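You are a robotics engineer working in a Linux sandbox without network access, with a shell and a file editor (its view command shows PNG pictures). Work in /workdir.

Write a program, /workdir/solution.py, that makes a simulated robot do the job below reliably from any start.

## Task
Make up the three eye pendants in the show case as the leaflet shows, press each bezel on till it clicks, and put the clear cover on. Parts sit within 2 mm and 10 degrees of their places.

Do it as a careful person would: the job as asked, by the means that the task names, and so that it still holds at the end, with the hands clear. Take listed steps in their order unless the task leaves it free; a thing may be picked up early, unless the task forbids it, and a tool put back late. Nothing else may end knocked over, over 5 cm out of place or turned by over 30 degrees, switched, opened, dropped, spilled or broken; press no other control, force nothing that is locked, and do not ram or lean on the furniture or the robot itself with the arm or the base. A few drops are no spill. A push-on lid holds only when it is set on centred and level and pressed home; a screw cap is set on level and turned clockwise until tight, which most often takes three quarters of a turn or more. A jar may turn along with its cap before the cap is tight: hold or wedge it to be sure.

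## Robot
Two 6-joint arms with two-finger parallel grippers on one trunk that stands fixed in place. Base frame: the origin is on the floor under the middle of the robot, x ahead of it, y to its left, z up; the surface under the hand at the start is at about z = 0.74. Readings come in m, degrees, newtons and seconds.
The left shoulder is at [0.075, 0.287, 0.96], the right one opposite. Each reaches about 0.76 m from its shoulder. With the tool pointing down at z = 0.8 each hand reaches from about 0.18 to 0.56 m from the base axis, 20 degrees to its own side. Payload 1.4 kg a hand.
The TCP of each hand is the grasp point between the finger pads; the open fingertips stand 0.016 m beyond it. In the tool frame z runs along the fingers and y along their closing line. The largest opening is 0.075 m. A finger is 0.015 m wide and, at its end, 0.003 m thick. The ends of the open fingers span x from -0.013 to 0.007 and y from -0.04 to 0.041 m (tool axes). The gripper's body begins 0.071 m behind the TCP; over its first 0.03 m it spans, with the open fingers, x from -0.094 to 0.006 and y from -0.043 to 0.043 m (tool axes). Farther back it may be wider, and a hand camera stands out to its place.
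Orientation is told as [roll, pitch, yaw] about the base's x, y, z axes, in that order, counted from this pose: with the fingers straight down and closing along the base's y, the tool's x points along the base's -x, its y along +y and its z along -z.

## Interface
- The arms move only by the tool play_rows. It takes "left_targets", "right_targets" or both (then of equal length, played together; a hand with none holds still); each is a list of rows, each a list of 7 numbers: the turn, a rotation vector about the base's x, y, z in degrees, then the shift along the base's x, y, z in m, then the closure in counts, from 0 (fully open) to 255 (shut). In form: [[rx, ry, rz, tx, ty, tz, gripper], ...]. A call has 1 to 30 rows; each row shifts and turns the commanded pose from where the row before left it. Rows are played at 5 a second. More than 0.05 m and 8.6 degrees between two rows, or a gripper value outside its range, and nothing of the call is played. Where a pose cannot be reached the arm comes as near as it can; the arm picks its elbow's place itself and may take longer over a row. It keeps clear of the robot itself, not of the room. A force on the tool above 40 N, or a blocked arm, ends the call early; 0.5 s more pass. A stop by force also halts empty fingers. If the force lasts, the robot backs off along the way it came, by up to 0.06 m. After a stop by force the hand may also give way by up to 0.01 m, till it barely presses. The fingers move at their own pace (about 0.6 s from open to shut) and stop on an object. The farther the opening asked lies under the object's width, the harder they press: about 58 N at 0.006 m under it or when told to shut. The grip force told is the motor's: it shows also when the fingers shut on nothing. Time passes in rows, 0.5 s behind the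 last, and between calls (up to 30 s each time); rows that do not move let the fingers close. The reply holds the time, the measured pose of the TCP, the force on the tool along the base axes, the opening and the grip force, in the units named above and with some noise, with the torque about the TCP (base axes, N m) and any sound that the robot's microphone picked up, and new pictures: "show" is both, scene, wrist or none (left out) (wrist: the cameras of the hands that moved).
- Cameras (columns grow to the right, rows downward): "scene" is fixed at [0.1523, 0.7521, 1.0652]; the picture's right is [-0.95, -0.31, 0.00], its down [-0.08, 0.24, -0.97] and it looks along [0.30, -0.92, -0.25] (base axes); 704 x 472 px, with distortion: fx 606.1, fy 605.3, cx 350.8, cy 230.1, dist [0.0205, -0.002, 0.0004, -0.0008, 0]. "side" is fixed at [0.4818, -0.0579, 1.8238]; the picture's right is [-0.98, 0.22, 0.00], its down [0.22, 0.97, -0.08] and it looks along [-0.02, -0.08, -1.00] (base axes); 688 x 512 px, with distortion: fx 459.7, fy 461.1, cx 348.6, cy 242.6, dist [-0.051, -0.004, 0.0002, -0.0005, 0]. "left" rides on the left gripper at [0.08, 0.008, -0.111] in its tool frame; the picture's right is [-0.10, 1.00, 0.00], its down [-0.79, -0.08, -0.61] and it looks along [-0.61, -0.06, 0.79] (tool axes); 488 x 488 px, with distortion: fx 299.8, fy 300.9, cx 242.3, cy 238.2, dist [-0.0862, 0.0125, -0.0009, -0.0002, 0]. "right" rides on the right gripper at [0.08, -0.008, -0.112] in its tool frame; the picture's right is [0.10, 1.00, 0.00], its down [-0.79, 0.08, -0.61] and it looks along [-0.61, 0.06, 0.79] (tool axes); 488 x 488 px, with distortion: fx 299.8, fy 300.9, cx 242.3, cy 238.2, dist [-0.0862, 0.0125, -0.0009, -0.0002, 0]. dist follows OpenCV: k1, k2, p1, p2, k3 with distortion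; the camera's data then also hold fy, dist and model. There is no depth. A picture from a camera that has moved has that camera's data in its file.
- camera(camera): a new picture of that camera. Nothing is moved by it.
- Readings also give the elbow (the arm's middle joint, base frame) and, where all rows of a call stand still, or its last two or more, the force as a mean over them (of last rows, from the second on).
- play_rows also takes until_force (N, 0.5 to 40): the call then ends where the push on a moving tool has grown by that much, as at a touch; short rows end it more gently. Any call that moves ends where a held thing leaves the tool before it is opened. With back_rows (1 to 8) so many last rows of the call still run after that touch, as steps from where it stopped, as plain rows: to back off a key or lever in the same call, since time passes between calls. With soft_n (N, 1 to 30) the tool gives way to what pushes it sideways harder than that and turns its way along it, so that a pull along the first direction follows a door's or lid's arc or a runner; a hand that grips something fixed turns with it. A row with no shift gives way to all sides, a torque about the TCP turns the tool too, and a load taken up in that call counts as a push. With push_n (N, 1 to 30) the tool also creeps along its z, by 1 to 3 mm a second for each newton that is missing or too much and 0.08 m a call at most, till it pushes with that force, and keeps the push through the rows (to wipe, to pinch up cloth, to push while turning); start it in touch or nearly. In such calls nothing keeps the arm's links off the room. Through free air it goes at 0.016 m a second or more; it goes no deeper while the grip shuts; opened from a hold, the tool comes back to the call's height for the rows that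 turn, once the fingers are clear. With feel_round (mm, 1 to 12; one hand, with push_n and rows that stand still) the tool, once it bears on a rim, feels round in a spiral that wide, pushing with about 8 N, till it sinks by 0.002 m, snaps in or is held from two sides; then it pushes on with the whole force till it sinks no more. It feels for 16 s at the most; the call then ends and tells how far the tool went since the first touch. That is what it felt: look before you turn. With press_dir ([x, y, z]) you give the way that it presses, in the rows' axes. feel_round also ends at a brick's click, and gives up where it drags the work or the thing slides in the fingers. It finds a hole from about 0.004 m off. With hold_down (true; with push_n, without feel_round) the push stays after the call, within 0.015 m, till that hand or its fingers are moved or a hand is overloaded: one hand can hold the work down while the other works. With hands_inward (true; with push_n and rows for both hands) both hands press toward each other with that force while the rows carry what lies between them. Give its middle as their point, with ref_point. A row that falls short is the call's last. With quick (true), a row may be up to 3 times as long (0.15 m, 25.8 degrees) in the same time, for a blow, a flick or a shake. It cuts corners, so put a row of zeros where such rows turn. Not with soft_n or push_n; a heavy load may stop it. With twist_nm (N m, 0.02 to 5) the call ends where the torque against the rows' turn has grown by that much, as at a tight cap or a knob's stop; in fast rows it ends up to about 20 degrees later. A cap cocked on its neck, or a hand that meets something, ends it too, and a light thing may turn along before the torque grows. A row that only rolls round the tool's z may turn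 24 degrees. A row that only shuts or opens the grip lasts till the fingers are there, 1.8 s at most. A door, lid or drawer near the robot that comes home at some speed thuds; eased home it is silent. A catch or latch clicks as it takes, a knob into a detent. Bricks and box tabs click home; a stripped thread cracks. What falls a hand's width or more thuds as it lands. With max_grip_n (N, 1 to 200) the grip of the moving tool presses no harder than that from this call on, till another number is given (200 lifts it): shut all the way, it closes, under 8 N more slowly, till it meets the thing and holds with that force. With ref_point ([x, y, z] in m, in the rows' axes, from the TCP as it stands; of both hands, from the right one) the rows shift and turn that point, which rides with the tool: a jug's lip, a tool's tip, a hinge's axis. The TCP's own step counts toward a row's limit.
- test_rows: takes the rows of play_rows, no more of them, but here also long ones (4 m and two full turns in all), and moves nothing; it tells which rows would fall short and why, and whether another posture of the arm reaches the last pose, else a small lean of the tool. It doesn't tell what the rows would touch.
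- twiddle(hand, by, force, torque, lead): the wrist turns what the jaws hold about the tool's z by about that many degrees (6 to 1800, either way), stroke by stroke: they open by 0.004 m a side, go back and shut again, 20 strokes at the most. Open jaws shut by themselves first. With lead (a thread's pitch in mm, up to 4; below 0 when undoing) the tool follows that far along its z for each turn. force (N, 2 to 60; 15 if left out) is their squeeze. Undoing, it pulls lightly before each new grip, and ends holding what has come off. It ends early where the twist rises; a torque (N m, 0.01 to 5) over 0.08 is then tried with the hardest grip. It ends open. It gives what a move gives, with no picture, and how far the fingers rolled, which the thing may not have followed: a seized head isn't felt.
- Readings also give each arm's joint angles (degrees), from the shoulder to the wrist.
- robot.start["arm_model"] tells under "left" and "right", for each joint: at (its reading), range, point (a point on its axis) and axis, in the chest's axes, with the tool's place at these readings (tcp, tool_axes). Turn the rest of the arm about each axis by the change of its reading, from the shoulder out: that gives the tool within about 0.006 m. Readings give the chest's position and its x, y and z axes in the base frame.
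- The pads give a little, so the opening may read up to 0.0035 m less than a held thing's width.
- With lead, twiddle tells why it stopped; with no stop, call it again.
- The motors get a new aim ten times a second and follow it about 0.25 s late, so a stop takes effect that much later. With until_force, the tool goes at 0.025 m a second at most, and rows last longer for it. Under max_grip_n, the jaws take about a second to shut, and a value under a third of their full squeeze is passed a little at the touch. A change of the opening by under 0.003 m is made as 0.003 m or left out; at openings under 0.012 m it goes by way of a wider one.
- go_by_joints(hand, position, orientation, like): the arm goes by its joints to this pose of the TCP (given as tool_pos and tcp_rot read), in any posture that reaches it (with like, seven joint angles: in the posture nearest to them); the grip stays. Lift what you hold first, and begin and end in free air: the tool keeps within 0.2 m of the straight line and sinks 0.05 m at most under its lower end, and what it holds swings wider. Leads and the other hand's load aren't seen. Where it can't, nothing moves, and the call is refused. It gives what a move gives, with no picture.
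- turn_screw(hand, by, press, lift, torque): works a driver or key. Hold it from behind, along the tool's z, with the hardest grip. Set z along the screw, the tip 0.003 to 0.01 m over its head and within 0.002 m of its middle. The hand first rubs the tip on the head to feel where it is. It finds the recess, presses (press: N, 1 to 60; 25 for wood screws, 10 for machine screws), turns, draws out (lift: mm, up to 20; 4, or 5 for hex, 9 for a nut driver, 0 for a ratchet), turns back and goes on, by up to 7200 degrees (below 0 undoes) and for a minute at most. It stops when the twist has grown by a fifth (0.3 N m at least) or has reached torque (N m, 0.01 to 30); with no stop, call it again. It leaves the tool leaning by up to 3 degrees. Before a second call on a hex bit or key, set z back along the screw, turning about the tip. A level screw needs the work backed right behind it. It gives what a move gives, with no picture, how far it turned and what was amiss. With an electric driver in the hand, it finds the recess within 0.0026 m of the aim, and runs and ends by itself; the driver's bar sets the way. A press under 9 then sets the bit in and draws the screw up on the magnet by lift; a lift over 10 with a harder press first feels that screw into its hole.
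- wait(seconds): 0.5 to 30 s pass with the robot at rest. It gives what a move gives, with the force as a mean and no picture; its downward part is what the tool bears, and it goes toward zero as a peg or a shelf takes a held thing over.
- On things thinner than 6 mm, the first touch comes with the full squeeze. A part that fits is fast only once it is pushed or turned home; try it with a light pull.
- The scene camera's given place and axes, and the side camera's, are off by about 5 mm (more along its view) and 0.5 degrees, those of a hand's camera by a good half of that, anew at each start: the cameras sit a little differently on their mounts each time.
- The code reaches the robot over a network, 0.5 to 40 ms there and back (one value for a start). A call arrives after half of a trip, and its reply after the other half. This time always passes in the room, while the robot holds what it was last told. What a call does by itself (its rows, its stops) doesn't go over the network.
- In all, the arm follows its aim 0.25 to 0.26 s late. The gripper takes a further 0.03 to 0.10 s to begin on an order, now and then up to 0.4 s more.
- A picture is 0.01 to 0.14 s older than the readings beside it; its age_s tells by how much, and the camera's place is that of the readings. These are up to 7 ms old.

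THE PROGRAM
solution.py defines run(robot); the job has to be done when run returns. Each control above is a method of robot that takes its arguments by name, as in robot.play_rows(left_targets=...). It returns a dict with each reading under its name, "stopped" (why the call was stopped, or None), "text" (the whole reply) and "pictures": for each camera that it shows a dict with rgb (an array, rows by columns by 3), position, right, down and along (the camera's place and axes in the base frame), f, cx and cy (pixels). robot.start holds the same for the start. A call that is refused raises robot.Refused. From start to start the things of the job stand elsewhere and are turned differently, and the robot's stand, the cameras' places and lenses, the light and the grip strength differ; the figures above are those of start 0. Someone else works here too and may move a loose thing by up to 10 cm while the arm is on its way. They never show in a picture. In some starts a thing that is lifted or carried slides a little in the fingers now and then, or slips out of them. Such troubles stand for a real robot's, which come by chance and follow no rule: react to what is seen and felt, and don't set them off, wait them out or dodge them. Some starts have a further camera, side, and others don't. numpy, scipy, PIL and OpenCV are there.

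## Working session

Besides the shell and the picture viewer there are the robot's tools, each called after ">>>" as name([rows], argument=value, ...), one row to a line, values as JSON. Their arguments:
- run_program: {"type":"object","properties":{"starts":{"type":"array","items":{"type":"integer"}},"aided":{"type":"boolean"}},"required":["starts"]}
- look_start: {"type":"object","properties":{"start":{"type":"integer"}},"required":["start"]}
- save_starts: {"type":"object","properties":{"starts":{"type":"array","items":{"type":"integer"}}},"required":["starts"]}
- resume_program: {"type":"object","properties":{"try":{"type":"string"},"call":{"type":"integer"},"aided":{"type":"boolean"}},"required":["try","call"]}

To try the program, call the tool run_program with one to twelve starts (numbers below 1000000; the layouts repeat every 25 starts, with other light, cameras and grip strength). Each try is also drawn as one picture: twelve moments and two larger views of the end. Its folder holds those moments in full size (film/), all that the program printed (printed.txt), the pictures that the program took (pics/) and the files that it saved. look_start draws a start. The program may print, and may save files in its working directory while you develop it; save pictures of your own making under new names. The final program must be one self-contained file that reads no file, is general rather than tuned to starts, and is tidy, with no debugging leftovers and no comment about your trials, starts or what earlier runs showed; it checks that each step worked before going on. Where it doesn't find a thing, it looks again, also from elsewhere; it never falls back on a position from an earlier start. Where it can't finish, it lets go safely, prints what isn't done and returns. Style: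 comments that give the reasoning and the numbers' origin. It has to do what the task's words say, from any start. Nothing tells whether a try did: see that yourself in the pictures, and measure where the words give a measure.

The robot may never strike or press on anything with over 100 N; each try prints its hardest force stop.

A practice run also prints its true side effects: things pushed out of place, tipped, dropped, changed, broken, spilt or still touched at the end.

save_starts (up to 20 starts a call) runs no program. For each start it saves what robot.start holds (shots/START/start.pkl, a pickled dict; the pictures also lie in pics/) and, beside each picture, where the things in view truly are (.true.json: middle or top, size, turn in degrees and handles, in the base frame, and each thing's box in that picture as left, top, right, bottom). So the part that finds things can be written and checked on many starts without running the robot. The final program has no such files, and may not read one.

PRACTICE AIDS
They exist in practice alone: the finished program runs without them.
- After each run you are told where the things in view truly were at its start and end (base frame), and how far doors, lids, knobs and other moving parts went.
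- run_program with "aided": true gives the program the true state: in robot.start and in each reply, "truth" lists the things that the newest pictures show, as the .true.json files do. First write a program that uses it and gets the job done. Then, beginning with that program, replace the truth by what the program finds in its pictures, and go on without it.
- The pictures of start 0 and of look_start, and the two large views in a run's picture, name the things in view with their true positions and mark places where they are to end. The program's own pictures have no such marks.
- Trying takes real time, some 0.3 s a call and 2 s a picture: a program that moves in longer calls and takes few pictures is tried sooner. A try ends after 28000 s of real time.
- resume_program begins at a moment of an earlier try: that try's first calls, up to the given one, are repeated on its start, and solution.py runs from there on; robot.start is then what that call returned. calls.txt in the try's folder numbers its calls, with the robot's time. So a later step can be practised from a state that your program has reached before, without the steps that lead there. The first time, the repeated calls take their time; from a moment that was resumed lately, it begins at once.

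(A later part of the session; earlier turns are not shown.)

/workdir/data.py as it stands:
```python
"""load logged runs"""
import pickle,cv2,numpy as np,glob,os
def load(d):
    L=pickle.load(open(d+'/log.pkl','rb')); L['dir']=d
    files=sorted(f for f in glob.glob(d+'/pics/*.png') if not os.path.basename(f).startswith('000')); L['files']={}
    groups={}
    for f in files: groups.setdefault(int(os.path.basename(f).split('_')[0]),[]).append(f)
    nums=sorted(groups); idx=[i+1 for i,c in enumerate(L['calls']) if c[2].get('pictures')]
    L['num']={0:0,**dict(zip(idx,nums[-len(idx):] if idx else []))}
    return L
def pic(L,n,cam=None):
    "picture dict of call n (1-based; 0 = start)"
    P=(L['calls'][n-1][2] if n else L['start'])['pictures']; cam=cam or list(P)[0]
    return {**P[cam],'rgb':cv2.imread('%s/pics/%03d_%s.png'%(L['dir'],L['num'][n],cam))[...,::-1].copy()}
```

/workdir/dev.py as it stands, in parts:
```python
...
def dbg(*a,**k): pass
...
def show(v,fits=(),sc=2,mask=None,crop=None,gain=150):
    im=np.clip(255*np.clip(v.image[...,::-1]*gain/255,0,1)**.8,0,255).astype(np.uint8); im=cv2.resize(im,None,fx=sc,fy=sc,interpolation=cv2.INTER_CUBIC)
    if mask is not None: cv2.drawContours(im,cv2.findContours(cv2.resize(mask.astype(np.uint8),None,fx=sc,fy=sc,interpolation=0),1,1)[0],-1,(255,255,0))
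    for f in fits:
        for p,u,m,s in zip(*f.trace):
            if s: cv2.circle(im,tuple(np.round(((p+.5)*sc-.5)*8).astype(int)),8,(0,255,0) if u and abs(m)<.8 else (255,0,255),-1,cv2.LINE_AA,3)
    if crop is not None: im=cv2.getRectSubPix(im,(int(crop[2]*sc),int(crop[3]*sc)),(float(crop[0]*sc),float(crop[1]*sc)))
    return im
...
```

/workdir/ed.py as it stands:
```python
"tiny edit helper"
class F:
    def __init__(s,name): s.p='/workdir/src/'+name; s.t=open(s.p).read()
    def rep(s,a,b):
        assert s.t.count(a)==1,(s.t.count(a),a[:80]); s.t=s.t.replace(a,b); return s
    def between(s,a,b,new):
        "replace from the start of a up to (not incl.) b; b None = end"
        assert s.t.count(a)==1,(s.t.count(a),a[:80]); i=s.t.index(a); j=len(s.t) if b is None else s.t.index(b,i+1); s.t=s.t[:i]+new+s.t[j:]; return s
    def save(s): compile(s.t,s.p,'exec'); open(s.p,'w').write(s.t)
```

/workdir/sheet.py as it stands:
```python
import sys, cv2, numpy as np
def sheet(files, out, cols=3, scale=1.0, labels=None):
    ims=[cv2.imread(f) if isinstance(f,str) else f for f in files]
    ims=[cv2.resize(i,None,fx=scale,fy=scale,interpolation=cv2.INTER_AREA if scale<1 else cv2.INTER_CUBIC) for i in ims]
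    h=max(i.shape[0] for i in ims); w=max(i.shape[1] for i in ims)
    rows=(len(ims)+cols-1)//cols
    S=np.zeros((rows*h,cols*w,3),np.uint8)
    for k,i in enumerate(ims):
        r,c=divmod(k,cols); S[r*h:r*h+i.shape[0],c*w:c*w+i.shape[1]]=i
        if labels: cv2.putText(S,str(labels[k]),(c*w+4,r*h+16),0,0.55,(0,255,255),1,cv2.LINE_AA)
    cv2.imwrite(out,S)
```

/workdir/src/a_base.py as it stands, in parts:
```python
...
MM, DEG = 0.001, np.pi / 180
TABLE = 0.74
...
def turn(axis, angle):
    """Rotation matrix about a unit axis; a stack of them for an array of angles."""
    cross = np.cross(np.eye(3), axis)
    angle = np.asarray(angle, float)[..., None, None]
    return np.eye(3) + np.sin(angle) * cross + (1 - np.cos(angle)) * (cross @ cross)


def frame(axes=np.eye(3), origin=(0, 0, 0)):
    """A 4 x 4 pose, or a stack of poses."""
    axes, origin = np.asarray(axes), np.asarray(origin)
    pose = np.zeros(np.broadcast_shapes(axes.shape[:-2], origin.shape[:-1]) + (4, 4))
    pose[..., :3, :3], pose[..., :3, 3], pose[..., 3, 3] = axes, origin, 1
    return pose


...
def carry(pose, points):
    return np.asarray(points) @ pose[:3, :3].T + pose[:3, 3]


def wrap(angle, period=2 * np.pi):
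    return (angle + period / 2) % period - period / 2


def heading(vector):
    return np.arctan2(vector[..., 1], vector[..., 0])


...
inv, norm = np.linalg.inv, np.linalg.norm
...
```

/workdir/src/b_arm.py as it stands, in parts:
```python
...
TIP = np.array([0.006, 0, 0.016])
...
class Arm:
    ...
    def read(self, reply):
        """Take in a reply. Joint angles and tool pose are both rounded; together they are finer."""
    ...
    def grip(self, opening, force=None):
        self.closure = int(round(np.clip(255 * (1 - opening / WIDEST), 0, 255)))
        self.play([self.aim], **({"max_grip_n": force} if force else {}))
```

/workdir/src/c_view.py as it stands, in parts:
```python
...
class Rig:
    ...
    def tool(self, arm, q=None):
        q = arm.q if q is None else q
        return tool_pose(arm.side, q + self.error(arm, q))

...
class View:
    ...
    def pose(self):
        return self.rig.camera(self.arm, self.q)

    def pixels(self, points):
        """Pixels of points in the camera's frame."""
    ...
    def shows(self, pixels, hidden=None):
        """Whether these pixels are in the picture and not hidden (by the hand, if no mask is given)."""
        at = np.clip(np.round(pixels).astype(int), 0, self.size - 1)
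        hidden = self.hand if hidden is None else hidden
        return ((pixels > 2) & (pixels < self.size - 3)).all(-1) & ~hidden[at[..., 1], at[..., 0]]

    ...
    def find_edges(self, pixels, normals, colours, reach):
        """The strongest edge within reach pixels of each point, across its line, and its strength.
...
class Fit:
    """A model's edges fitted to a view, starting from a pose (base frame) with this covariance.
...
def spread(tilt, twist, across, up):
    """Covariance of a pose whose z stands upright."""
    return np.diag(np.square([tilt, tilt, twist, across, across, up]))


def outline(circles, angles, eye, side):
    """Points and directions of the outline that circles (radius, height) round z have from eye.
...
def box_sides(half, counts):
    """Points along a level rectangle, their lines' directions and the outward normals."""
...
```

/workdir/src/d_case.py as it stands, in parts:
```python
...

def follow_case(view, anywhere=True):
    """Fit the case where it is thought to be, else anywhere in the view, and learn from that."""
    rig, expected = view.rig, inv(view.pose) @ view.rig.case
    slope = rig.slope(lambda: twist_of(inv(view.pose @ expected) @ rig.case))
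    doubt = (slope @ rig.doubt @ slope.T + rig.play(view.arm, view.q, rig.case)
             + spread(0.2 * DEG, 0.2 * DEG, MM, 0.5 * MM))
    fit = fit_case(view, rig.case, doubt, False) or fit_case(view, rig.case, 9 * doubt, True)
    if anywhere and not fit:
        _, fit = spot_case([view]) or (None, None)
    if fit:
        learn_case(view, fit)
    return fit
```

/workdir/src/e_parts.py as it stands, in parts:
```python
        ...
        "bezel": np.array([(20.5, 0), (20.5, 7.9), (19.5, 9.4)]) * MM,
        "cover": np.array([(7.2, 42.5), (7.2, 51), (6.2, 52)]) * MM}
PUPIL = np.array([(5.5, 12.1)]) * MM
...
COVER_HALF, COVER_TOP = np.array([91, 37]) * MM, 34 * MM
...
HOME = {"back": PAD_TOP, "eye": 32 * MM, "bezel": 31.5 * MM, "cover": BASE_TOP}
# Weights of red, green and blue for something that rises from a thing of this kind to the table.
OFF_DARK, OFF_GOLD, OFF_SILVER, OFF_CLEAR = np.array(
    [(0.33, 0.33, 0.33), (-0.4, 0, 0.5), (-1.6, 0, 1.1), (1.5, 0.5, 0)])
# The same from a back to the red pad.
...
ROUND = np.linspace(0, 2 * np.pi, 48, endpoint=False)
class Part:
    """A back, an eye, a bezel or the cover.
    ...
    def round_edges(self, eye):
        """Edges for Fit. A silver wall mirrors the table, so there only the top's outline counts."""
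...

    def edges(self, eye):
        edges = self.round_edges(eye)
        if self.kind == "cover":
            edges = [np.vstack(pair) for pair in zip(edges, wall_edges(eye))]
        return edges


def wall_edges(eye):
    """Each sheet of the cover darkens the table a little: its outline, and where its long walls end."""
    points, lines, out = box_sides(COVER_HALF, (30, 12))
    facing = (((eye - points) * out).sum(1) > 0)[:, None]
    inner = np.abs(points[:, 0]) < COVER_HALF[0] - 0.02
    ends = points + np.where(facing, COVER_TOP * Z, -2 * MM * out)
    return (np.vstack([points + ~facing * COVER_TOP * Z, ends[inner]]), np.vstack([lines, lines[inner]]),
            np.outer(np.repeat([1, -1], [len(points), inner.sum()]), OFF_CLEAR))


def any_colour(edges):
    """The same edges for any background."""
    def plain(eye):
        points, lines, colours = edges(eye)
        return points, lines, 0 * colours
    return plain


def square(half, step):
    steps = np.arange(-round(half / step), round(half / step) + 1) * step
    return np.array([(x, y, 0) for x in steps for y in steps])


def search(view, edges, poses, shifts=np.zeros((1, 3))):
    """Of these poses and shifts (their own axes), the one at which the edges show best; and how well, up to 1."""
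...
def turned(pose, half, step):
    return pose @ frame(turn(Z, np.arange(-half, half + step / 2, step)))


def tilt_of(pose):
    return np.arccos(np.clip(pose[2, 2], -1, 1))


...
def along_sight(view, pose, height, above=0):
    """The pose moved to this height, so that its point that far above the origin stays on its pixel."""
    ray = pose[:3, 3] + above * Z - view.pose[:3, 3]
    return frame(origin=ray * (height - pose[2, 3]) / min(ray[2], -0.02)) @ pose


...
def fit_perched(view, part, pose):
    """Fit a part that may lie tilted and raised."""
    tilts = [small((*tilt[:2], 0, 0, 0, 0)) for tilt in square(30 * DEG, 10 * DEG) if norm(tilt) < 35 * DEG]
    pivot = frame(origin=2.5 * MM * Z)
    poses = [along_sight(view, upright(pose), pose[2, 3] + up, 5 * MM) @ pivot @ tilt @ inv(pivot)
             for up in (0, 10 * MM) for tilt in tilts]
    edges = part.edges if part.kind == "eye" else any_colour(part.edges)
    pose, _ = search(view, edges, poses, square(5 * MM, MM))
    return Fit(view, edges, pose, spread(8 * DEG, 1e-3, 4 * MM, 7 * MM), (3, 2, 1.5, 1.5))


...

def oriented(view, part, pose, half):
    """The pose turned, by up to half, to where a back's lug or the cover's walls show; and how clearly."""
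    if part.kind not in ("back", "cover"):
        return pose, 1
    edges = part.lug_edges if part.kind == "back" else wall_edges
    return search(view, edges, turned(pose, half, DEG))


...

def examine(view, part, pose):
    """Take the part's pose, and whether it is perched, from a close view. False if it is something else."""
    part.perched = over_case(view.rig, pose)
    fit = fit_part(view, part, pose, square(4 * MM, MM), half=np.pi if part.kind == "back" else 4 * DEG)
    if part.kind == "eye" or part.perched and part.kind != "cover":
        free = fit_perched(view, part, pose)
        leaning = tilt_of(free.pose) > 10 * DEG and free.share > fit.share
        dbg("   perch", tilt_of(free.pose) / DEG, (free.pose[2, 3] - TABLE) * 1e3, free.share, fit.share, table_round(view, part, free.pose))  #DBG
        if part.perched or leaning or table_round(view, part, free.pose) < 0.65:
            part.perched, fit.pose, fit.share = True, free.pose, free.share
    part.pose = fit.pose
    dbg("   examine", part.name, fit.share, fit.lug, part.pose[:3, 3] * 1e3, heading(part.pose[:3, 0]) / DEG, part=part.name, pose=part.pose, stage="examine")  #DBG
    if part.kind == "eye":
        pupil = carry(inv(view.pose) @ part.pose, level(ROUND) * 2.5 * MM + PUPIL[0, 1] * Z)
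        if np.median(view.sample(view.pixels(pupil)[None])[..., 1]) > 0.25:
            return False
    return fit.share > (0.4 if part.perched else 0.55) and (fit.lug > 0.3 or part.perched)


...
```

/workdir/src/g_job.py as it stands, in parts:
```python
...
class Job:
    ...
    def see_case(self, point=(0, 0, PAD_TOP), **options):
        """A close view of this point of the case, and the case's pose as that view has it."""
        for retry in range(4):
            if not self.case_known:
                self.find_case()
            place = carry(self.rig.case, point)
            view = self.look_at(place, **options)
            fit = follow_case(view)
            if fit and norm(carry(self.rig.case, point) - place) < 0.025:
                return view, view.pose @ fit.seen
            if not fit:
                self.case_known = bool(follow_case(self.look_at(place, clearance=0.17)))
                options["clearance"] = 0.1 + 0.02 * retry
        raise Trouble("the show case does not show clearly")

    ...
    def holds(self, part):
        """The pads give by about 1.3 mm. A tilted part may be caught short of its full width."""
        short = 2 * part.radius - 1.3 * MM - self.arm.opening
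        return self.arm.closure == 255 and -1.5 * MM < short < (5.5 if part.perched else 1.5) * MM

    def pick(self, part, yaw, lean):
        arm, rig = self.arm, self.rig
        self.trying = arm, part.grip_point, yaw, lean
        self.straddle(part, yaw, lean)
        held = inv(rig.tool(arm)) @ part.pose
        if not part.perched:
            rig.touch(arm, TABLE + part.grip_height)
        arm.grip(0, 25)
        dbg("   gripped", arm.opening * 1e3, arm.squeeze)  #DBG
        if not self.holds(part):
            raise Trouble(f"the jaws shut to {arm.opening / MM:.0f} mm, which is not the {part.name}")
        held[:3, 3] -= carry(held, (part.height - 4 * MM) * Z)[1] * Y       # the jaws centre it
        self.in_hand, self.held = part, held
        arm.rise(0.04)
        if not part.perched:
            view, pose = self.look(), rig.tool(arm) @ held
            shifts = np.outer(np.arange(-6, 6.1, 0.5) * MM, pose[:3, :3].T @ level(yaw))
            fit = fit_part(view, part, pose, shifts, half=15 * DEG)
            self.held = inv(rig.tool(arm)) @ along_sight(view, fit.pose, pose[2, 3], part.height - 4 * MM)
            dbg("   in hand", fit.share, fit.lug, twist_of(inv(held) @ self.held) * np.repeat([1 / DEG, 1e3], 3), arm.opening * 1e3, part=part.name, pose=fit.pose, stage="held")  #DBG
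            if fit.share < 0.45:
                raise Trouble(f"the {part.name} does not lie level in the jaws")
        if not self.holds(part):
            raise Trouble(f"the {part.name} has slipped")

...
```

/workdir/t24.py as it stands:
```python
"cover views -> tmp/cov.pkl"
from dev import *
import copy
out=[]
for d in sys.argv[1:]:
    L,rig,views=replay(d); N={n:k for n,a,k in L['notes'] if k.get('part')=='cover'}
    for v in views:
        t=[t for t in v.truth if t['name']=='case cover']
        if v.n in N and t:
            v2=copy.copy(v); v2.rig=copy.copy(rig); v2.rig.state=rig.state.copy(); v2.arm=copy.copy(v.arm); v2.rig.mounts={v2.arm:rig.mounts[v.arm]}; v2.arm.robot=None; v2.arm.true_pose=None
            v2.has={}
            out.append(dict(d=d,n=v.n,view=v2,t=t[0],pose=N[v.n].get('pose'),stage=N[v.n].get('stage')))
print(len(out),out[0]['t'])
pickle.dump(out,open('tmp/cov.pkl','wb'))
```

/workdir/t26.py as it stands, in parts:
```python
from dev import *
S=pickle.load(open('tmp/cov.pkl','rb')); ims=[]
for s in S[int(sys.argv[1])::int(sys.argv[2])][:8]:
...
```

View /workdir/tmp/s.png

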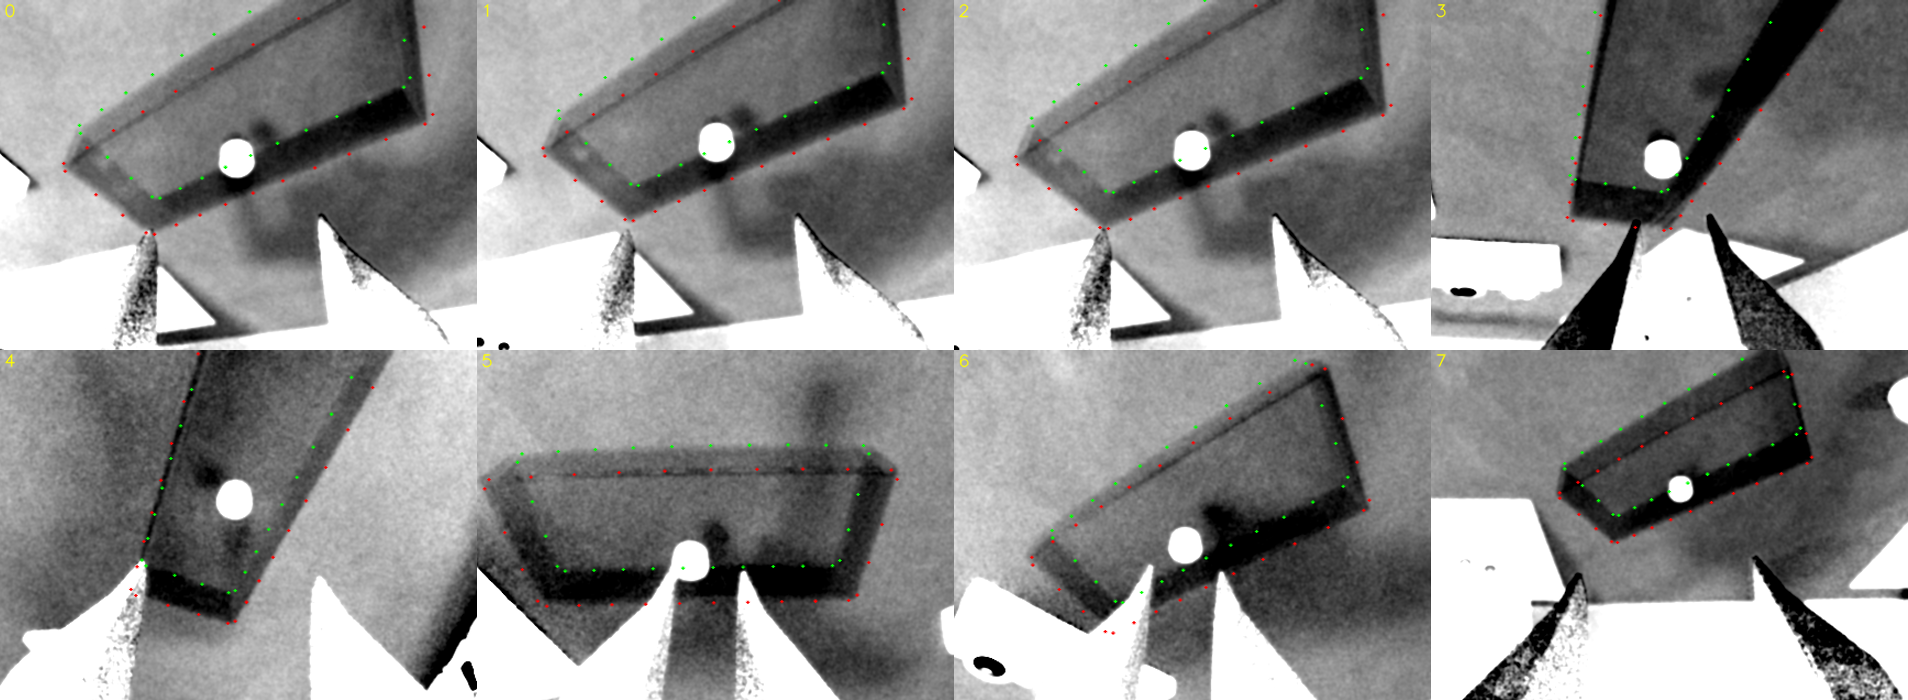

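```bash
cd /workdir; cat > t27.py <<'E'
import dev
from dev import *
from scipy.optimize import least_squares
S=pickle.load(open('tmp/cov.pkl','rb'))
def walls(W,t=2*MM):
    def edges(eye):
        points,lines,out=box_sides(COVER_HALF,(45,18))
        facing=(((eye-points)*out).sum(1)>0)[:,None]
        # outline, and the foot of the far walls
        foot=points-t*out
        keep=~facing[:,0]&(np.abs(foot[:,:2])<COVER_HALF-0.006).any(1)
        return (np.vstack([points+~facing*COVER_TOP*Z,foot[keep]]),np.vstack([lines,lines[keep]]),np.outer(np.repeat([1,-1],[len(points),keep.sum()]),W))
    return edges
for W in ((1.5,.5,0),(4,-3,0),(5,-4.4,0),(3,-1.5,0)):
    R=[]
    for s in S:
        v=s['view']; p=s['pose']; e=walls(np.array(W))
        poses=[along_sight(v,q,p[2,3]+dz,48*MM) for dz in np.arange(-8,8.1,2)*MM for q in turned(p,2*DEG,DEG)]
        p,sc=search(v,e,poses,square(MM,MM))
        f=Fit(v,e,p,spread(1*DEG,2*DEG,3*MM,3*MM),(3,2,1.5))
        s['fit',W]=f
        R.append((sc,f.share,wrap(heading(f.pose[:3,0])-s['t']['yaw']*DEG,np.pi)/DEG,(f.pose[2,3]-TABLE)*1e3,tilt_of(f.pose)/DEG))
    R=np.array(R); print(W,'mean',R.mean(0),'sd',R.std(0),'min',R.min(0)[:2])
W=(4,-3,0); obs=[]
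for s in S:
    v=s['view']; f=s['fit',W]; P=Part('cover','gold')
    k=Fit(v,P.round_edges,s['pose'],spread(1e-3,1e-3,3*MM,6*MM),(3,2,1.5)); pts,lines,col=P.round_edges(inv(k.seen)[:3,3])
    px=v.pixels(carry(k.seen,pts)); al=v.pixels(carry(k.seen,pts+1e-4*lines))-px; n=al[:,::-1]*[-1,1]/norm(al,axis=1)[:,None]
    hit,st=v.find_edges(px,n,col,2.5); ok=v.shows(px)&(st>.1); obs.append((v,f.seen,hit,n,ok))
def res(x):
    r,lo,hi,rt=x*MM; out=[]
    for v,seen,hit,n,ok in obs:
        pts,_=outline([(r,lo),(r,hi-MM),(rt,hi)],ROUND,inv(seen)[:3,3],1); out.append((((v.pixels(carry(seen,pts))-hit)*n).sum(1))[ok])
    return np.concatenate(out)
r=least_squares(res,[7.2,42.5,52,6.2],loss='soft_l1',f_scale=.5); print(r.x,np.median(np.abs(r.fun)))
E
python t27.py
```

```text
(1.5, 0.5, 0) mean [ 0.43  0.76 -0.5  -0.65  1.12] sd [0.15 0.17 1.92 1.95 0.74] min [0.04 0.2 ]
(4, -3, 0) mean [ 0.35  0.7  -0.48 -0.99  1.01] sd [0.12 0.16 1.79 1.94 0.73] min [0.08 0.25]
(5, -4.4, 0) mean [ 0.31  0.6  -0.51 -1.13  0.94] sd [0.1  0.13 1.84 1.73 0.67] min [0.1  0.29]
(3, -1.5, 0) mean [ 0.4   0.75 -0.53 -0.77  1.1 ] sd [0.14 0.17 1.9  1.99 0.8 ] min [0.04 0.19]
[ 7.65 41.95 51.55  6.77] 0.5758140956670563
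```

```bash
cd /workdir; cat >> t27.py <<'E'
ims=[]
for s in S:
    f=s['fit',W]; e=wrap(heading(f.pose[:3,0])-s['t']['yaw']*DEG,np.pi)/DEG
    print(s['d'][-2:],s['n'],s['stage'][:2],'%.1f %.2f'%(e,f.share),end=' | ')
    if f.share<.5 or abs(e)>3: ims.append(show(s['view'],[f],1,crop=(244,180,488,360)))
sheet(ims[:12],'tmp/s.png',4,1,[str(i) for i in range(12)])
E
sed -i 's/^for W in .*/for W in ((4,-3,0),):/' t27.py; python t27.py
```

```text
(4, -3, 0) mean [ 0.35  0.7  -0.48 -0.99  1.01] sd [0.12 0.16 1.79 1.94 0.73] min [0.08 0.25]
[ 7.65 41.95 51.55  6.77] 0.5758140956670563
t0 499 ex -0.0 0.83 | t0 502 tr -0.2 0.82 | t0 508 tr 0.2 0.64 | t0 515 ex -0.0 0.85 | t0 518 tr 0.0 0.79 | t0 522 tr 0.2 0.68 | t0 529 ex 0.1 0.81 | t0 532 tr 0.1 0.72 | t0 536 tr -0.4 0.44 | t0 543 ex 0.0 0.82 | t0 546 tr 0.0 0.84 | t0 550 tr 0.2 0.84 | t0 557 ex 0.3 0.85 | t0 560 tr 0.2 0.93 | t0 565 tr 0.1 0.78 | t0 572 ex 0.0 0.82 | t0 575 tr 0.1 0.82 | t0 579 tr 0.3 0.80 | t0 586 ex 0.0 0.83 | t0 589 tr 0.1 0.67 | t0 594 tr -5.1 0.25 | 12 548 ex -1.6 0.93 | 12 551 tr -1.5 0.90 | 12 556 ex -1.6 0.91 | 12 559 tr -1.4 0.78 | 12 563 tr -1.3 0.72 | 12 570 ex -1.6 0.92 | 12 573 tr -1.3 0.88 | 12 578 tr -1.5 0.80 | 12 585 ex -2.0 0.93 | 12 588 tr -1.7 0.92 | 12 592 tr -3.2 0.62 | 12 597 ex -1.9 0.91 | 12 600 tr -1.7 0.79 | 12 604 tr -2.2 0.73 | 18 473 ex -0.8 0.63 | 18 475 ex -0.4 0.70 | 18 478 tr -0.6 0.59 | 18 482 tr -0.8 0.54 | 18 489 ex -1.5 0.58 | 18 491 ex -1.4 0.71 | 18 494 tr -6.8 0.32 | 18 499 ex -1.6 0.59 | 18 502 tr -1.5 0.59 | 18 506 tr -1.2 0.57 | 18 511 tr -1.5 0.57 | 18 516 ex -1.4 0.55 | 18 518 ex -1.4 0.70 | 18 521 tr -4.5 0.37 | 18 526 ex -1.6 0.65 | 18 529 tr -1.6 0.57 | 18 533 tr -2.4 0.47 | 18 540 ex -0.9 0.60 | 18 542 ex -1.1 0.67 | 18 545 tr -1.1 0.49 | 18 550 ex -1.2 0.64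 | 18 553 tr -1.1 0.44 | 18 558 ex -1.4 0.67 | 18 561 tr -5.9 0.33 | t9 437 ex 0.7 0.80 | t9 440 tr 1.2 0.76 | t9 444 tr 1.7 0.75 | t9 449 tr 1.4 0.78 | t9 456 ex 0.9 0.70 | t9 459 tr 1.1 0.82 | t9 464 tr 1.0 0.73 | t9 471 ex 0.9 0.71 | t9 474 tr 1.1 0.66 | t9 478 tr 1.3 0.63 | t9 483 tr 1.3 0.64 | t9 488 tr 1.5 0.54 | t9 493 ex 0.8 0.77 | t9 496 tr 1.6 0.84 | t9 500 tr 1.4 0.71 | t9 505 tr 1.4 0.70 | t9 510 ex 1.0 0.73 | t9 513 tr 1.0 0.77 | t9 518 tr 0.9 0.77 | t9 525 ex 0.7 0.74 | t9 528 tr 0.2 0.56 | t9 532 tr 6.9 0.28 | t9 537 ex 0.7 0.75 | t9 540 tr 0.8 0.75 | t9 545 tr 0.3 0.41 | 
```

View /workdir/tmp/s.png

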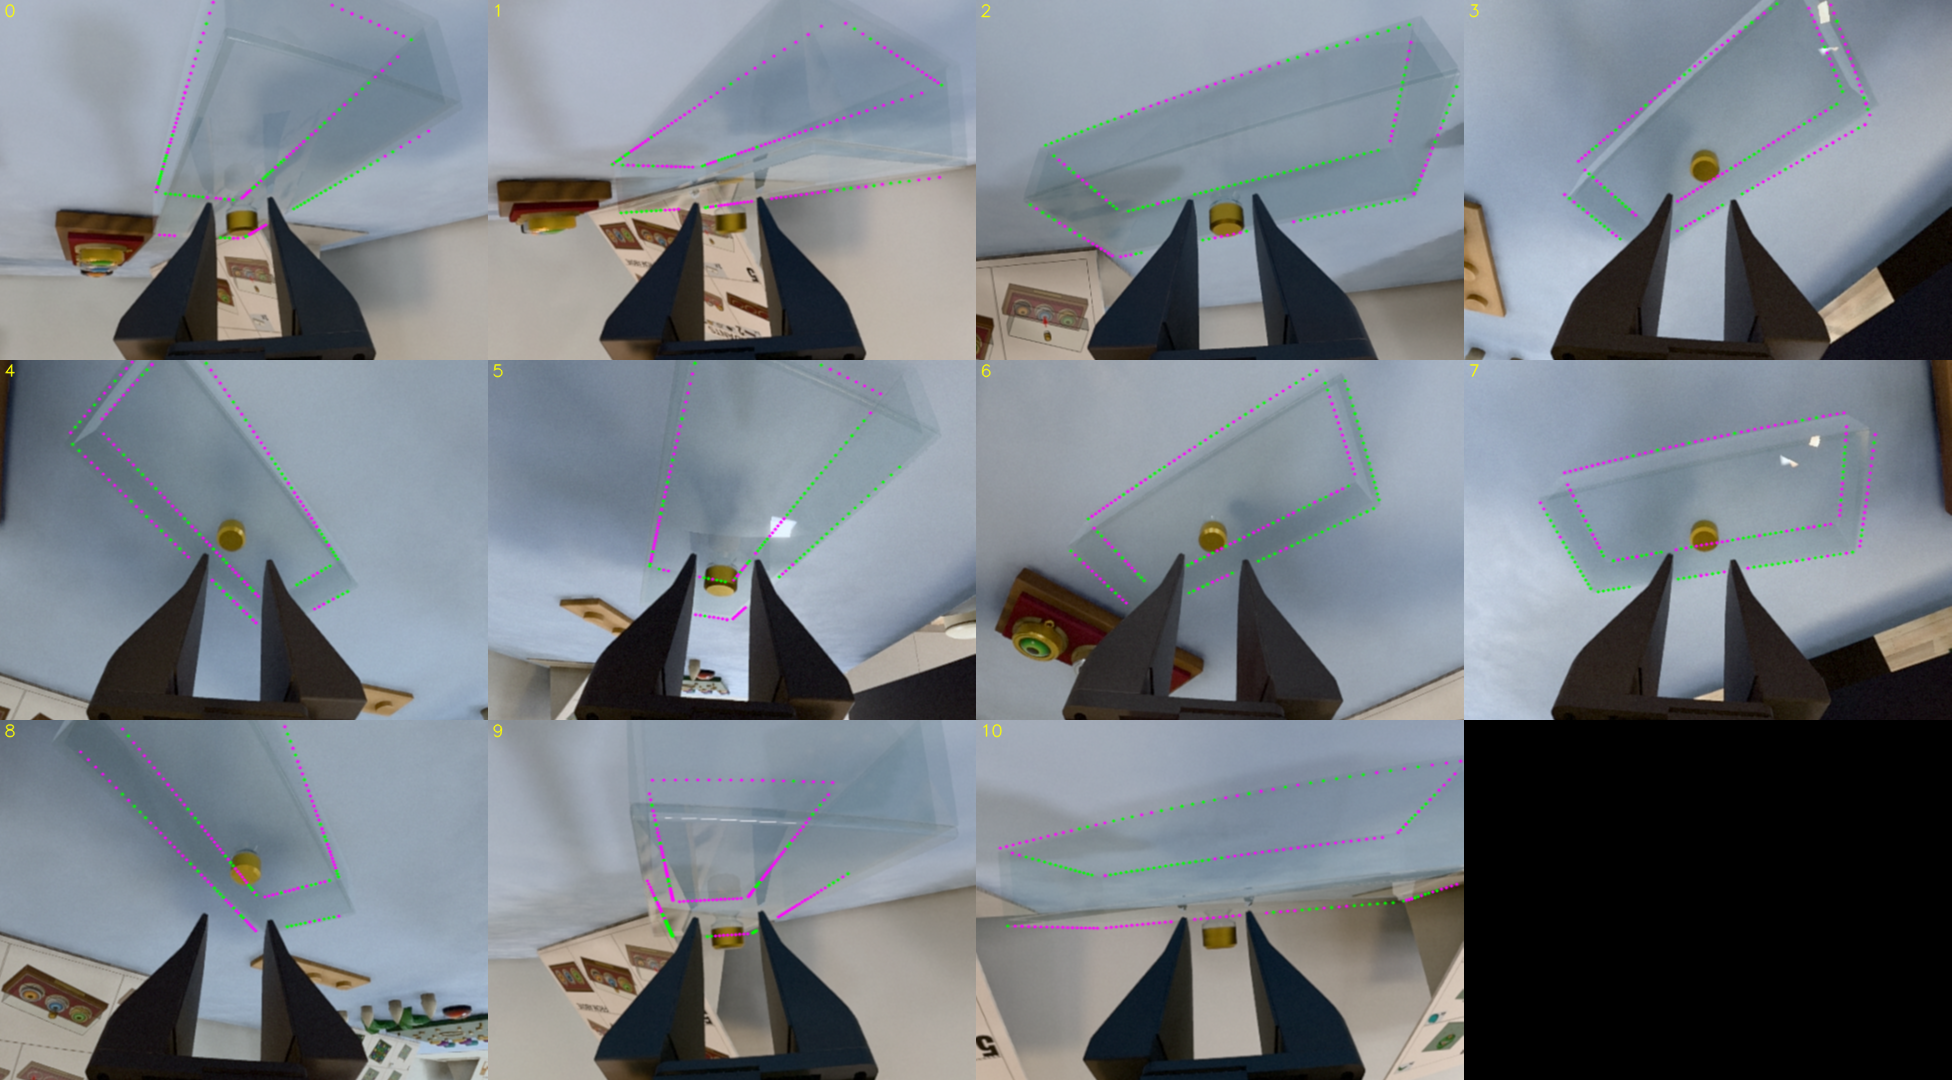

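```bash
cd /workdir; for s in 9 18 0 12; do ls -l --time-style=full-iso runs/021_start$s/pics | awk 'NR==6{a=$7} END{print a,$7,NR}'; tail -1 runs/021_start$s/out.txt; done
python - <<'E'
import re
s=open('/workdir/t27.py').read()
s=s.replace("    v=s['view']; f=s['fit',W]; P=Part('cover','gold')\n","    v=s['view']; f=s['fit',W]; P=Part('cover','gold')\n    if f.share<.72: continue\n")
open('/workdir/t27.py','w').write(s[:s.index('ims=[]')])
E
python t27.py
```

```text
00:00:00.000000000 00:00:00.000000000 261
545 cpu 31.12
00:00:00.000000000 00:00:00.000000000 277
561 cpu 29.32
00:00:00.000000000 00:00:00.000000000 271
594 cpu 34.18
00:00:00.000000000 00:00:00.000000000 251
605 cpu 29.53
(4, -3, 0) mean [ 0.35  0.7  -0.48 -0.99  1.01] sd [0.12 0.16 1.79 1.94 0.73] min [0.08 0.25]
[ 7.69 42.09 51.43  6.87] 0.39496424482738585
```

```bash
cd /workdir; python - <<'E'
from ed import F
F('e_parts.py').rep('[(7.2, 42.5), (7.2, 51), (6.2, 52)]','[(7.7, 42), (7.7, 50.5), (6.8, 51.5)]'
).rep('''# Weights of red, green and blue for something that rises from a thing of this kind to the table.
''','''# What the shut jaws read on each kind.
WIDTH = {"back": 37.7 * MM, "eye": 28.9 * MM, "bezel": 39.7 * MM, "cover": 15.6 * MM}
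# Weights of red, green and blue for something that rises from a thing of this kind to the table.
''').rep('(1.5, 0.5, 0)])','(4, -3, 0)])'
).between('    def edges(self, eye):','def any_colour','''
def wall_edges(eye):
    """Each sheet of the cover tints what lies behind it green: its outline, and the foot of its far walls."""
    points, lines, out = box_sides(COVER_HALF, (45, 18))
    facing = ((eye - points) * out).sum(1) > 0
    foot = points - 2 * MM * out
    far = ~facing & (np.abs(foot[:, :2]) < COVER_HALF - 6 * MM).any(1)
    return (np.vstack([points + np.outer(~facing, COVER_TOP * Z), foot[far]]), np.vstack([lines, lines[far]]),
            np.outer(np.repeat([1, -1], [len(points), far.sum()]), OFF_CLEAR))


''').rep('edges = part.edges if part.kind == "eye" else any_colour(part.edges)','edges = part.round_edges if part.kind == "eye" else any_colour(part.round_edges)'
).between('def oriented','def examine','''def fit_walls(view, cover, pose, half):
    """Fit the whole cover, whose knob is known from this pose, and its heading to within half."""
    def edges(eye):
        return [np.vstack(pair) for pair in zip(cover.round_edges(eye), wall_edges(eye))]

    if half > 10 * DEG:
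        pose, half = search(view, wall_edges, turned(pose, half, DEG), square(MM, MM))[0], 4 * DEG
    poses = [along_sight(view, other, pose[2, 3] + up, cover.height - 4 * MM)
             for other in turned(pose, half, DEG) for up in np.arange(-9, 10, 3) * MM]
    pose, _ = search(view, wall_edges, poses, square(2 * MM, MM))
    return Fit(view, edges, pose, spread(1.5 * DEG, 2 * DEG, 3 * MM, 3 * MM), (3, 2, 1.5))


def fit_part(view, part, pose, shifts, half=0):
    """Fit a part that lies as in this pose but for one of these shifts and a turn of up to half.

    The fit's lug tells how clearly a back's lug shows.
    """
    edges = any_colour(part.round_edges) if part.kind != "eye" and part.perched else part.round_edges
    pose, _ = search(view, edges, [pose], shifts)
    fit = Fit(view, edges, pose, spread(4 * DEG if part.perched else DEG, 1e-3, 3 * MM, 3 * MM), (2.5, 1.5, 1.5))
    if part.kind == "cover" and half:
        fit = fit_walls(view, part, frame(pose[:3, :3], fit.pose[:3, 3] + (fit.pose - pose)[:3, 2] * part.height), half)
    fit.lug = 1
    if part.kind == "back":
        pose, fit.lug = search(view, part.lug_edges, turned(fit.pose, half or 8 * DEG, DEG))
        fit.pose = pose if fit.lug > 0.4 else fit.pose
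    return fit


''').rep('''    fit = fit_part(view, part, pose, square(4 * MM, MM), half=np.pi if part.kind == "back" else 4 * DEG)''',
'''    fit = fit_part(view, part, pose, square(4 * MM, MM), half=np.pi if part.kind == "back" else 8 * DEG)'''
).rep('return fit.share > (0.4 if part.perched else 0.55)','return fit.share > (0.4 if part.perched or part.kind == "cover" else 0.55)').save()
F('g_job.py').rep('''        """The pads give by about 1.3 mm. A tilted part may be caught short of its full width."""
        short = 2 * part.radius - 1.3 * MM - self.arm.opening''','''        """Whether the jaws are shut on this part. A tilted one may be caught short of its full width."""
        short = WIDTH[part.kind] - self.arm.opening''').rep('arm.grip(0, 25)\n        dbg("   gripped"','arm.grip(0, 40 if part.kind == "cover" else 25)\n        dbg("   gripped"').save()
F('d_case.py').rep('follow_case(view, anywhere=True)','follow_case(view)').rep('if anywhere and not fit','if not fit').save()
E
cat > t28.py <<'E'
from dev import *
S=pickle.load(open('tmp/cov.pkl','rb')); P=Part('cover','gold'); ims=[]
for s in S:
    v=s['view']; p=s['pose']; rs=np.random.RandomState(s['n'])
    p=frame(turn(Z,s['t']['yaw']*DEG+rs.uniform(-8,8)*DEG),p[:3,3])
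    k=fit_part(v,P,p,square(9*MM,1.2*MM)); f=fit_part(v,P,p,square(9*MM,1.2*MM),15*DEG)
    e=wrap(heading(f.pose[:3,0])-s['t']['yaw']*DEG,np.pi)/DEG; lean=np.arccos(-v.rig.tool(v.arm,v.q)[2,2])/DEG
    print(s['d'][-2:],s['n'],s['stage'][:2],'%.1f %.1f %.2f'%(e,k.share,f.share),end=' | ')
    if f.share<.6 or k.share<.6: ims.append(show(v,[f],1,crop=(244,180,488,360)))
sheet(ims[:12],'tmp/s.png',4,.9,[str(i) for i in range(12)])
E
python t28.py
```

```text
t0 499 ex -0.0 1.0 0.84 | t0 502 tr 0.0 1.0 0.82 | t0 508 tr -0.8 1.0 0.62 | t0 515 ex -0.0 1.0 0.88 | t0 518 tr 0.1 1.0 0.84 | t0 522 tr 0.1 1.0 0.76 | t0 529 ex 0.2 1.0 0.85 | t0 532 tr 0.2 1.0 0.65 | t0 536 tr -0.2 1.0 0.49 | t0 543 ex 0.1 1.0 0.85 | t0 546 tr -0.1 1.0 0.87 | t0 550 tr 0.1 1.0 0.86 | t0 557 ex 0.2 1.0 0.88 | t0 560 tr -0.0 1.0 0.90 | t0 565 tr 0.2 1.0 0.68 | t0 572 ex 0.0 1.0 0.85 | t0 575 tr 0.1 1.0 0.87 | t0 579 tr 0.1 1.0 0.84 | t0 586 ex 0.1 1.0 0.86 | t0 589 tr -0.1 1.0 0.68 | t0 594 tr 0.5 0.9 0.78 | 12 548 ex -1.6 1.0 0.92 | 12 551 tr -1.6 1.0 0.92 | 12 556 ex -1.5 1.0 0.91 | 12 559 tr -1.5 1.0 0.83 | 12 563 tr -1.5 1.0 0.79 | 12 570 ex -1.6 1.0 0.93 | 12 573 tr -1.7 1.0 0.74 | 12 578 tr -1.4 1.0 0.62 | 12 585 ex -2.0 1.0 0.93 | 12 588 tr -1.9 1.0 0.91 | 12 592 tr -1.9 1.0 0.84 | 12 597 ex -1.9 1.0 0.92 | 12 600 tr -1.6 1.0 0.85 | 12 604 tr -1.8 0.9 0.68 | 18 473 ex -0.4 0.9 0.56 | 18 475 ex -0.5 0.9 0.74 | 18 478 tr -0.7 1.0 0.62 | 18 482 tr -0.5 1.0 0.61 | 18 489 ex -1.7 0.9 0.44 | 18 491 ex -1.3 0.9 0.68 | 18 494 tr -1.7 1.0 0.43 | 18 499 ex -1.4 0.9 0.56 | 18 502 tr -1.7 1.0 0.69 | 18 506 tr -1.8 1.0 0.60 | 18 511 tr -1.5 1.0 0.64 | 18 516 ex -1.3 1.0 0.63 | 18 518 ex -1.3 0.9 0.67 | 18 521 tr -1.2 1.0 0.49 | 18 526 ex -1.5 0.9 0.61 | 18 529 tr -2.0 1.0 0.56 | 18 533 tr -1.9 1.0 0.46 |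 18 540 ex -0.8 0.9 0.65 | 18 542 ex -1.1 0.9 0.69 | 18 545 tr -1.2 1.0 0.62 | 18 550 ex -0.9 0.9 0.61 | 18 553 tr -1.6 1.0 0.53 | 18 558 ex -1.2 0.9 0.61 | 18 561 tr -0.6 1.0 0.61 | t9 437 ex 0.9 1.0 0.81 | t9 440 tr 1.1 1.0 0.83 | t9 444 tr 1.3 1.0 0.76 | t9 449 tr 1.4 1.0 0.69 | t9 456 ex 1.0 1.0 0.76 | t9 459 tr 1.0 1.0 0.84 | t9 464 tr 1.1 1.0 0.74 | t9 471 ex 1.2 1.0 0.77 | t9 474 tr 1.3 1.0 0.65 | t9 478 tr 1.5 1.0 0.67 | t9 483 tr 2.4 1.0 0.58 | t9 488 tr 1.3 0.8 0.63 | t9 493 ex 1.0 1.0 0.79 | t9 496 tr 1.4 1.0 0.82 | t9 500 tr 1.9 1.0 0.66 | t9 505 tr 1.4 1.0 0.78 | t9 510 ex 1.1 1.0 0.78 | t9 513 tr 0.9 1.0 0.83 | t9 518 tr 1.1 1.0 0.82 | t9 525 ex 0.9 1.0 0.79 | t9 528 tr 1.0 1.0 0.58 | t9 532 tr 6.9 0.8 0.30 | t9 537 ex 0.8 1.0 0.80 | t9 540 tr 1.0 1.0 0.77 | t9 545 tr 1.5 0.9 0.61 | 
```

View /workdir/tmp/s.png

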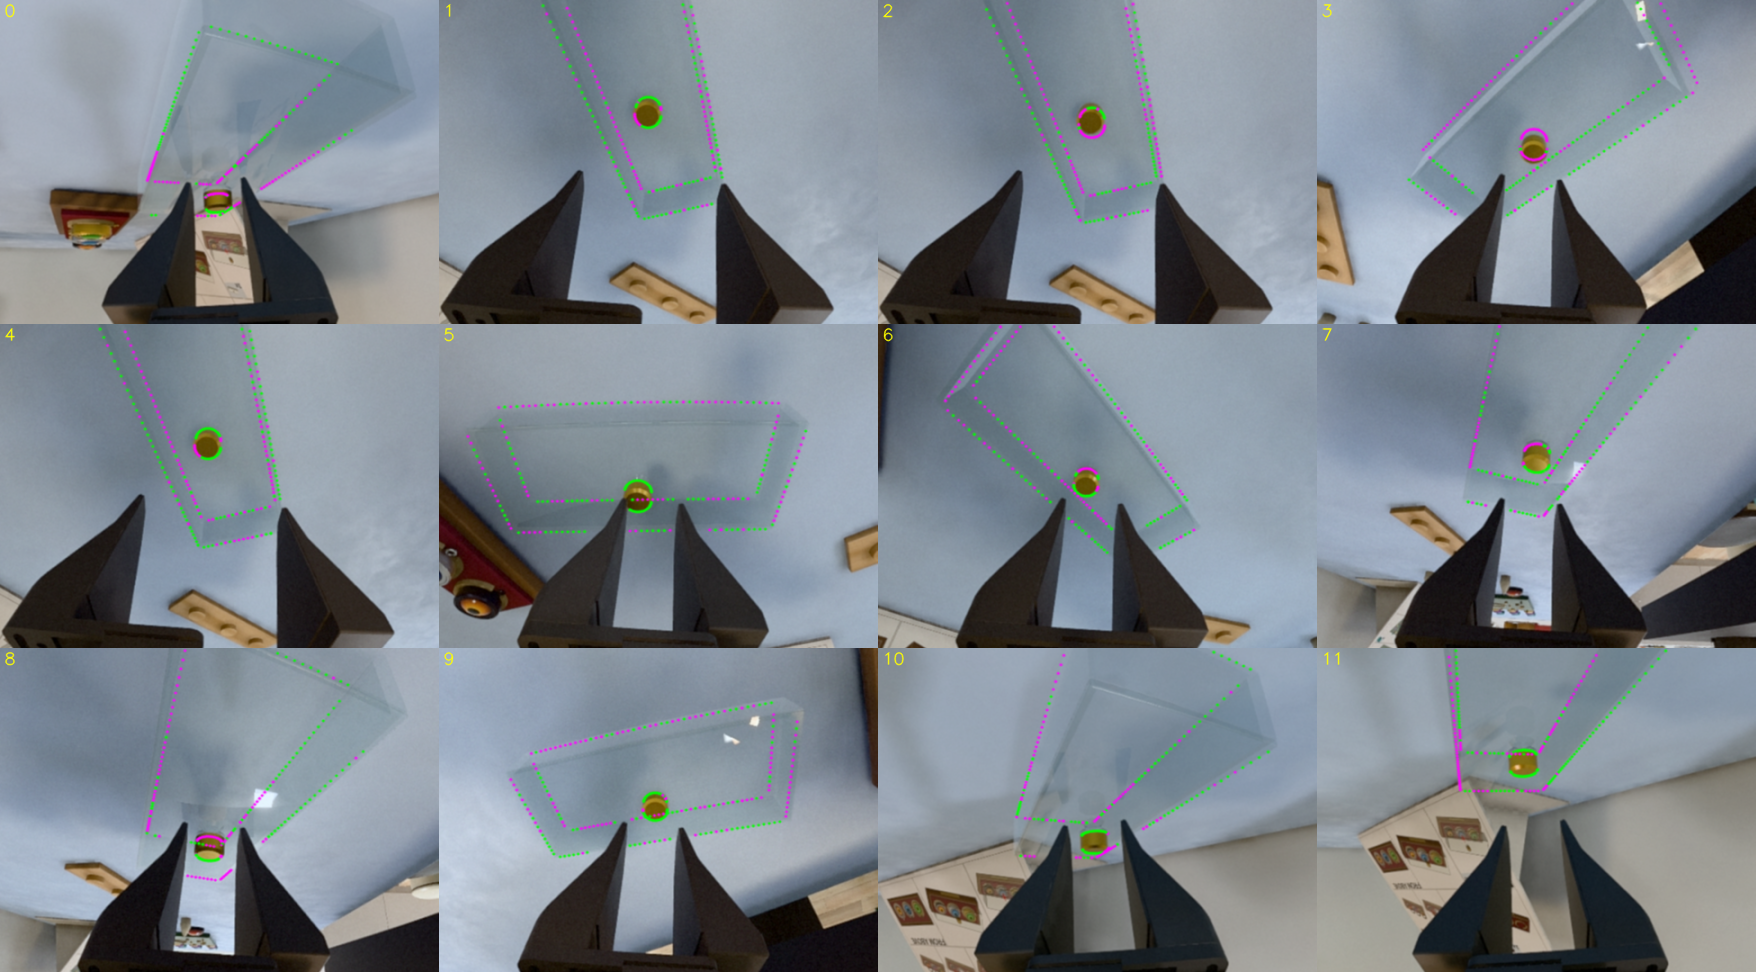

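```bash
cd /workdir; cat > t29.py <<'E'
from dev import *
S=pickle.load(open('tmp/cov.pkl','rb')); P=Part('cover','gold'); ims=[]
for s in S:
    if (s['d'][-2:],s['n']) not in (('18',533),('t0',536),('18',494),('t9',483)): continue
    v=s['view']; p=s['pose']; p=frame(turn(Z,s['t']['yaw']*DEG),p[:3,3])
    k=fit_part(v,P,p,square(9*MM,1.2*MM)); f=fit_part(v,P,p,square(9*MM,1.2*MM),15*DEG)
    print(s['n'],p[:3,3]*1e3,k.pose[:3,3]*1e3,f.pose[:3,3]*1e3,tilt_of(f.pose)/DEG,'eye',inv(f.seen)[:3,3]*1e3,'tip',(carry(v.rig.tool(v.arm,v.q),TIP)[2]-TABLE)*1e3)
    lg=np.log(np.maximum(cv2.GaussianBlur(v.image,None,1),.05)); g=lg@np.float32([4,-3,0]); m=np.median(g[:250])
    im=np.uint8(np.clip(128+(g-m)*250,0,255)); sc=1.6; im=cv2.cvtColor(cv2.resize(im,None,fx=sc,fy=sc,interpolation=cv2.INTER_CUBIC),cv2.COLOR_GRAY2BGR)
    pts,_,_=box_sides(COVER_HALF,(24,10))
    for z,c in((0,(0,255,0)),(COVER_TOP,(0,0,255))):
        for q in v.pixels(carry(inv(v.pose)@frame(p[:3,:3],k.pose[:3,3]),pts+z*Z)): cv2.circle(im,tuple(np.round(((q+.5)*sc-.5)*8).astype(int)),8,c,-1,cv2.LINE_AA,3)
    ims.append(im[:480])
sheet(ims,'tmp/s.png',2,1,[str(i) for i in range(12)])
E
python t29.py
```

```text
536 [585.62 218.91 740.62] [588.57 214.07 739.66] [609.31 185.05 731.66] 0.9596787884758372 eye [-169.27  -66.13   94.4 ] tip 33.78286650319495
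494 [349.25 -18.09 741.18] [348.11 -17.73 741.05] [345.97 -10.79 733.35] 0.48833874963507345 eye [-62.32 -67.05 203.59] tip 75.3854977945786
533 [347.4  -21.86 742.91] [347.28 -19.62 741.78] [348.88  -4.22 733.49] 0.22066974952293494 eye [-141.34  -38.47  116.57] tip 35.34862485966328
483 [661.46 398.74 739.35] [665.73 394.94 738.15] [666.82 396.51 737.84] 1.3196393159079516 eye [140.98  64.16  89.94] tip 37.41843422497904
```

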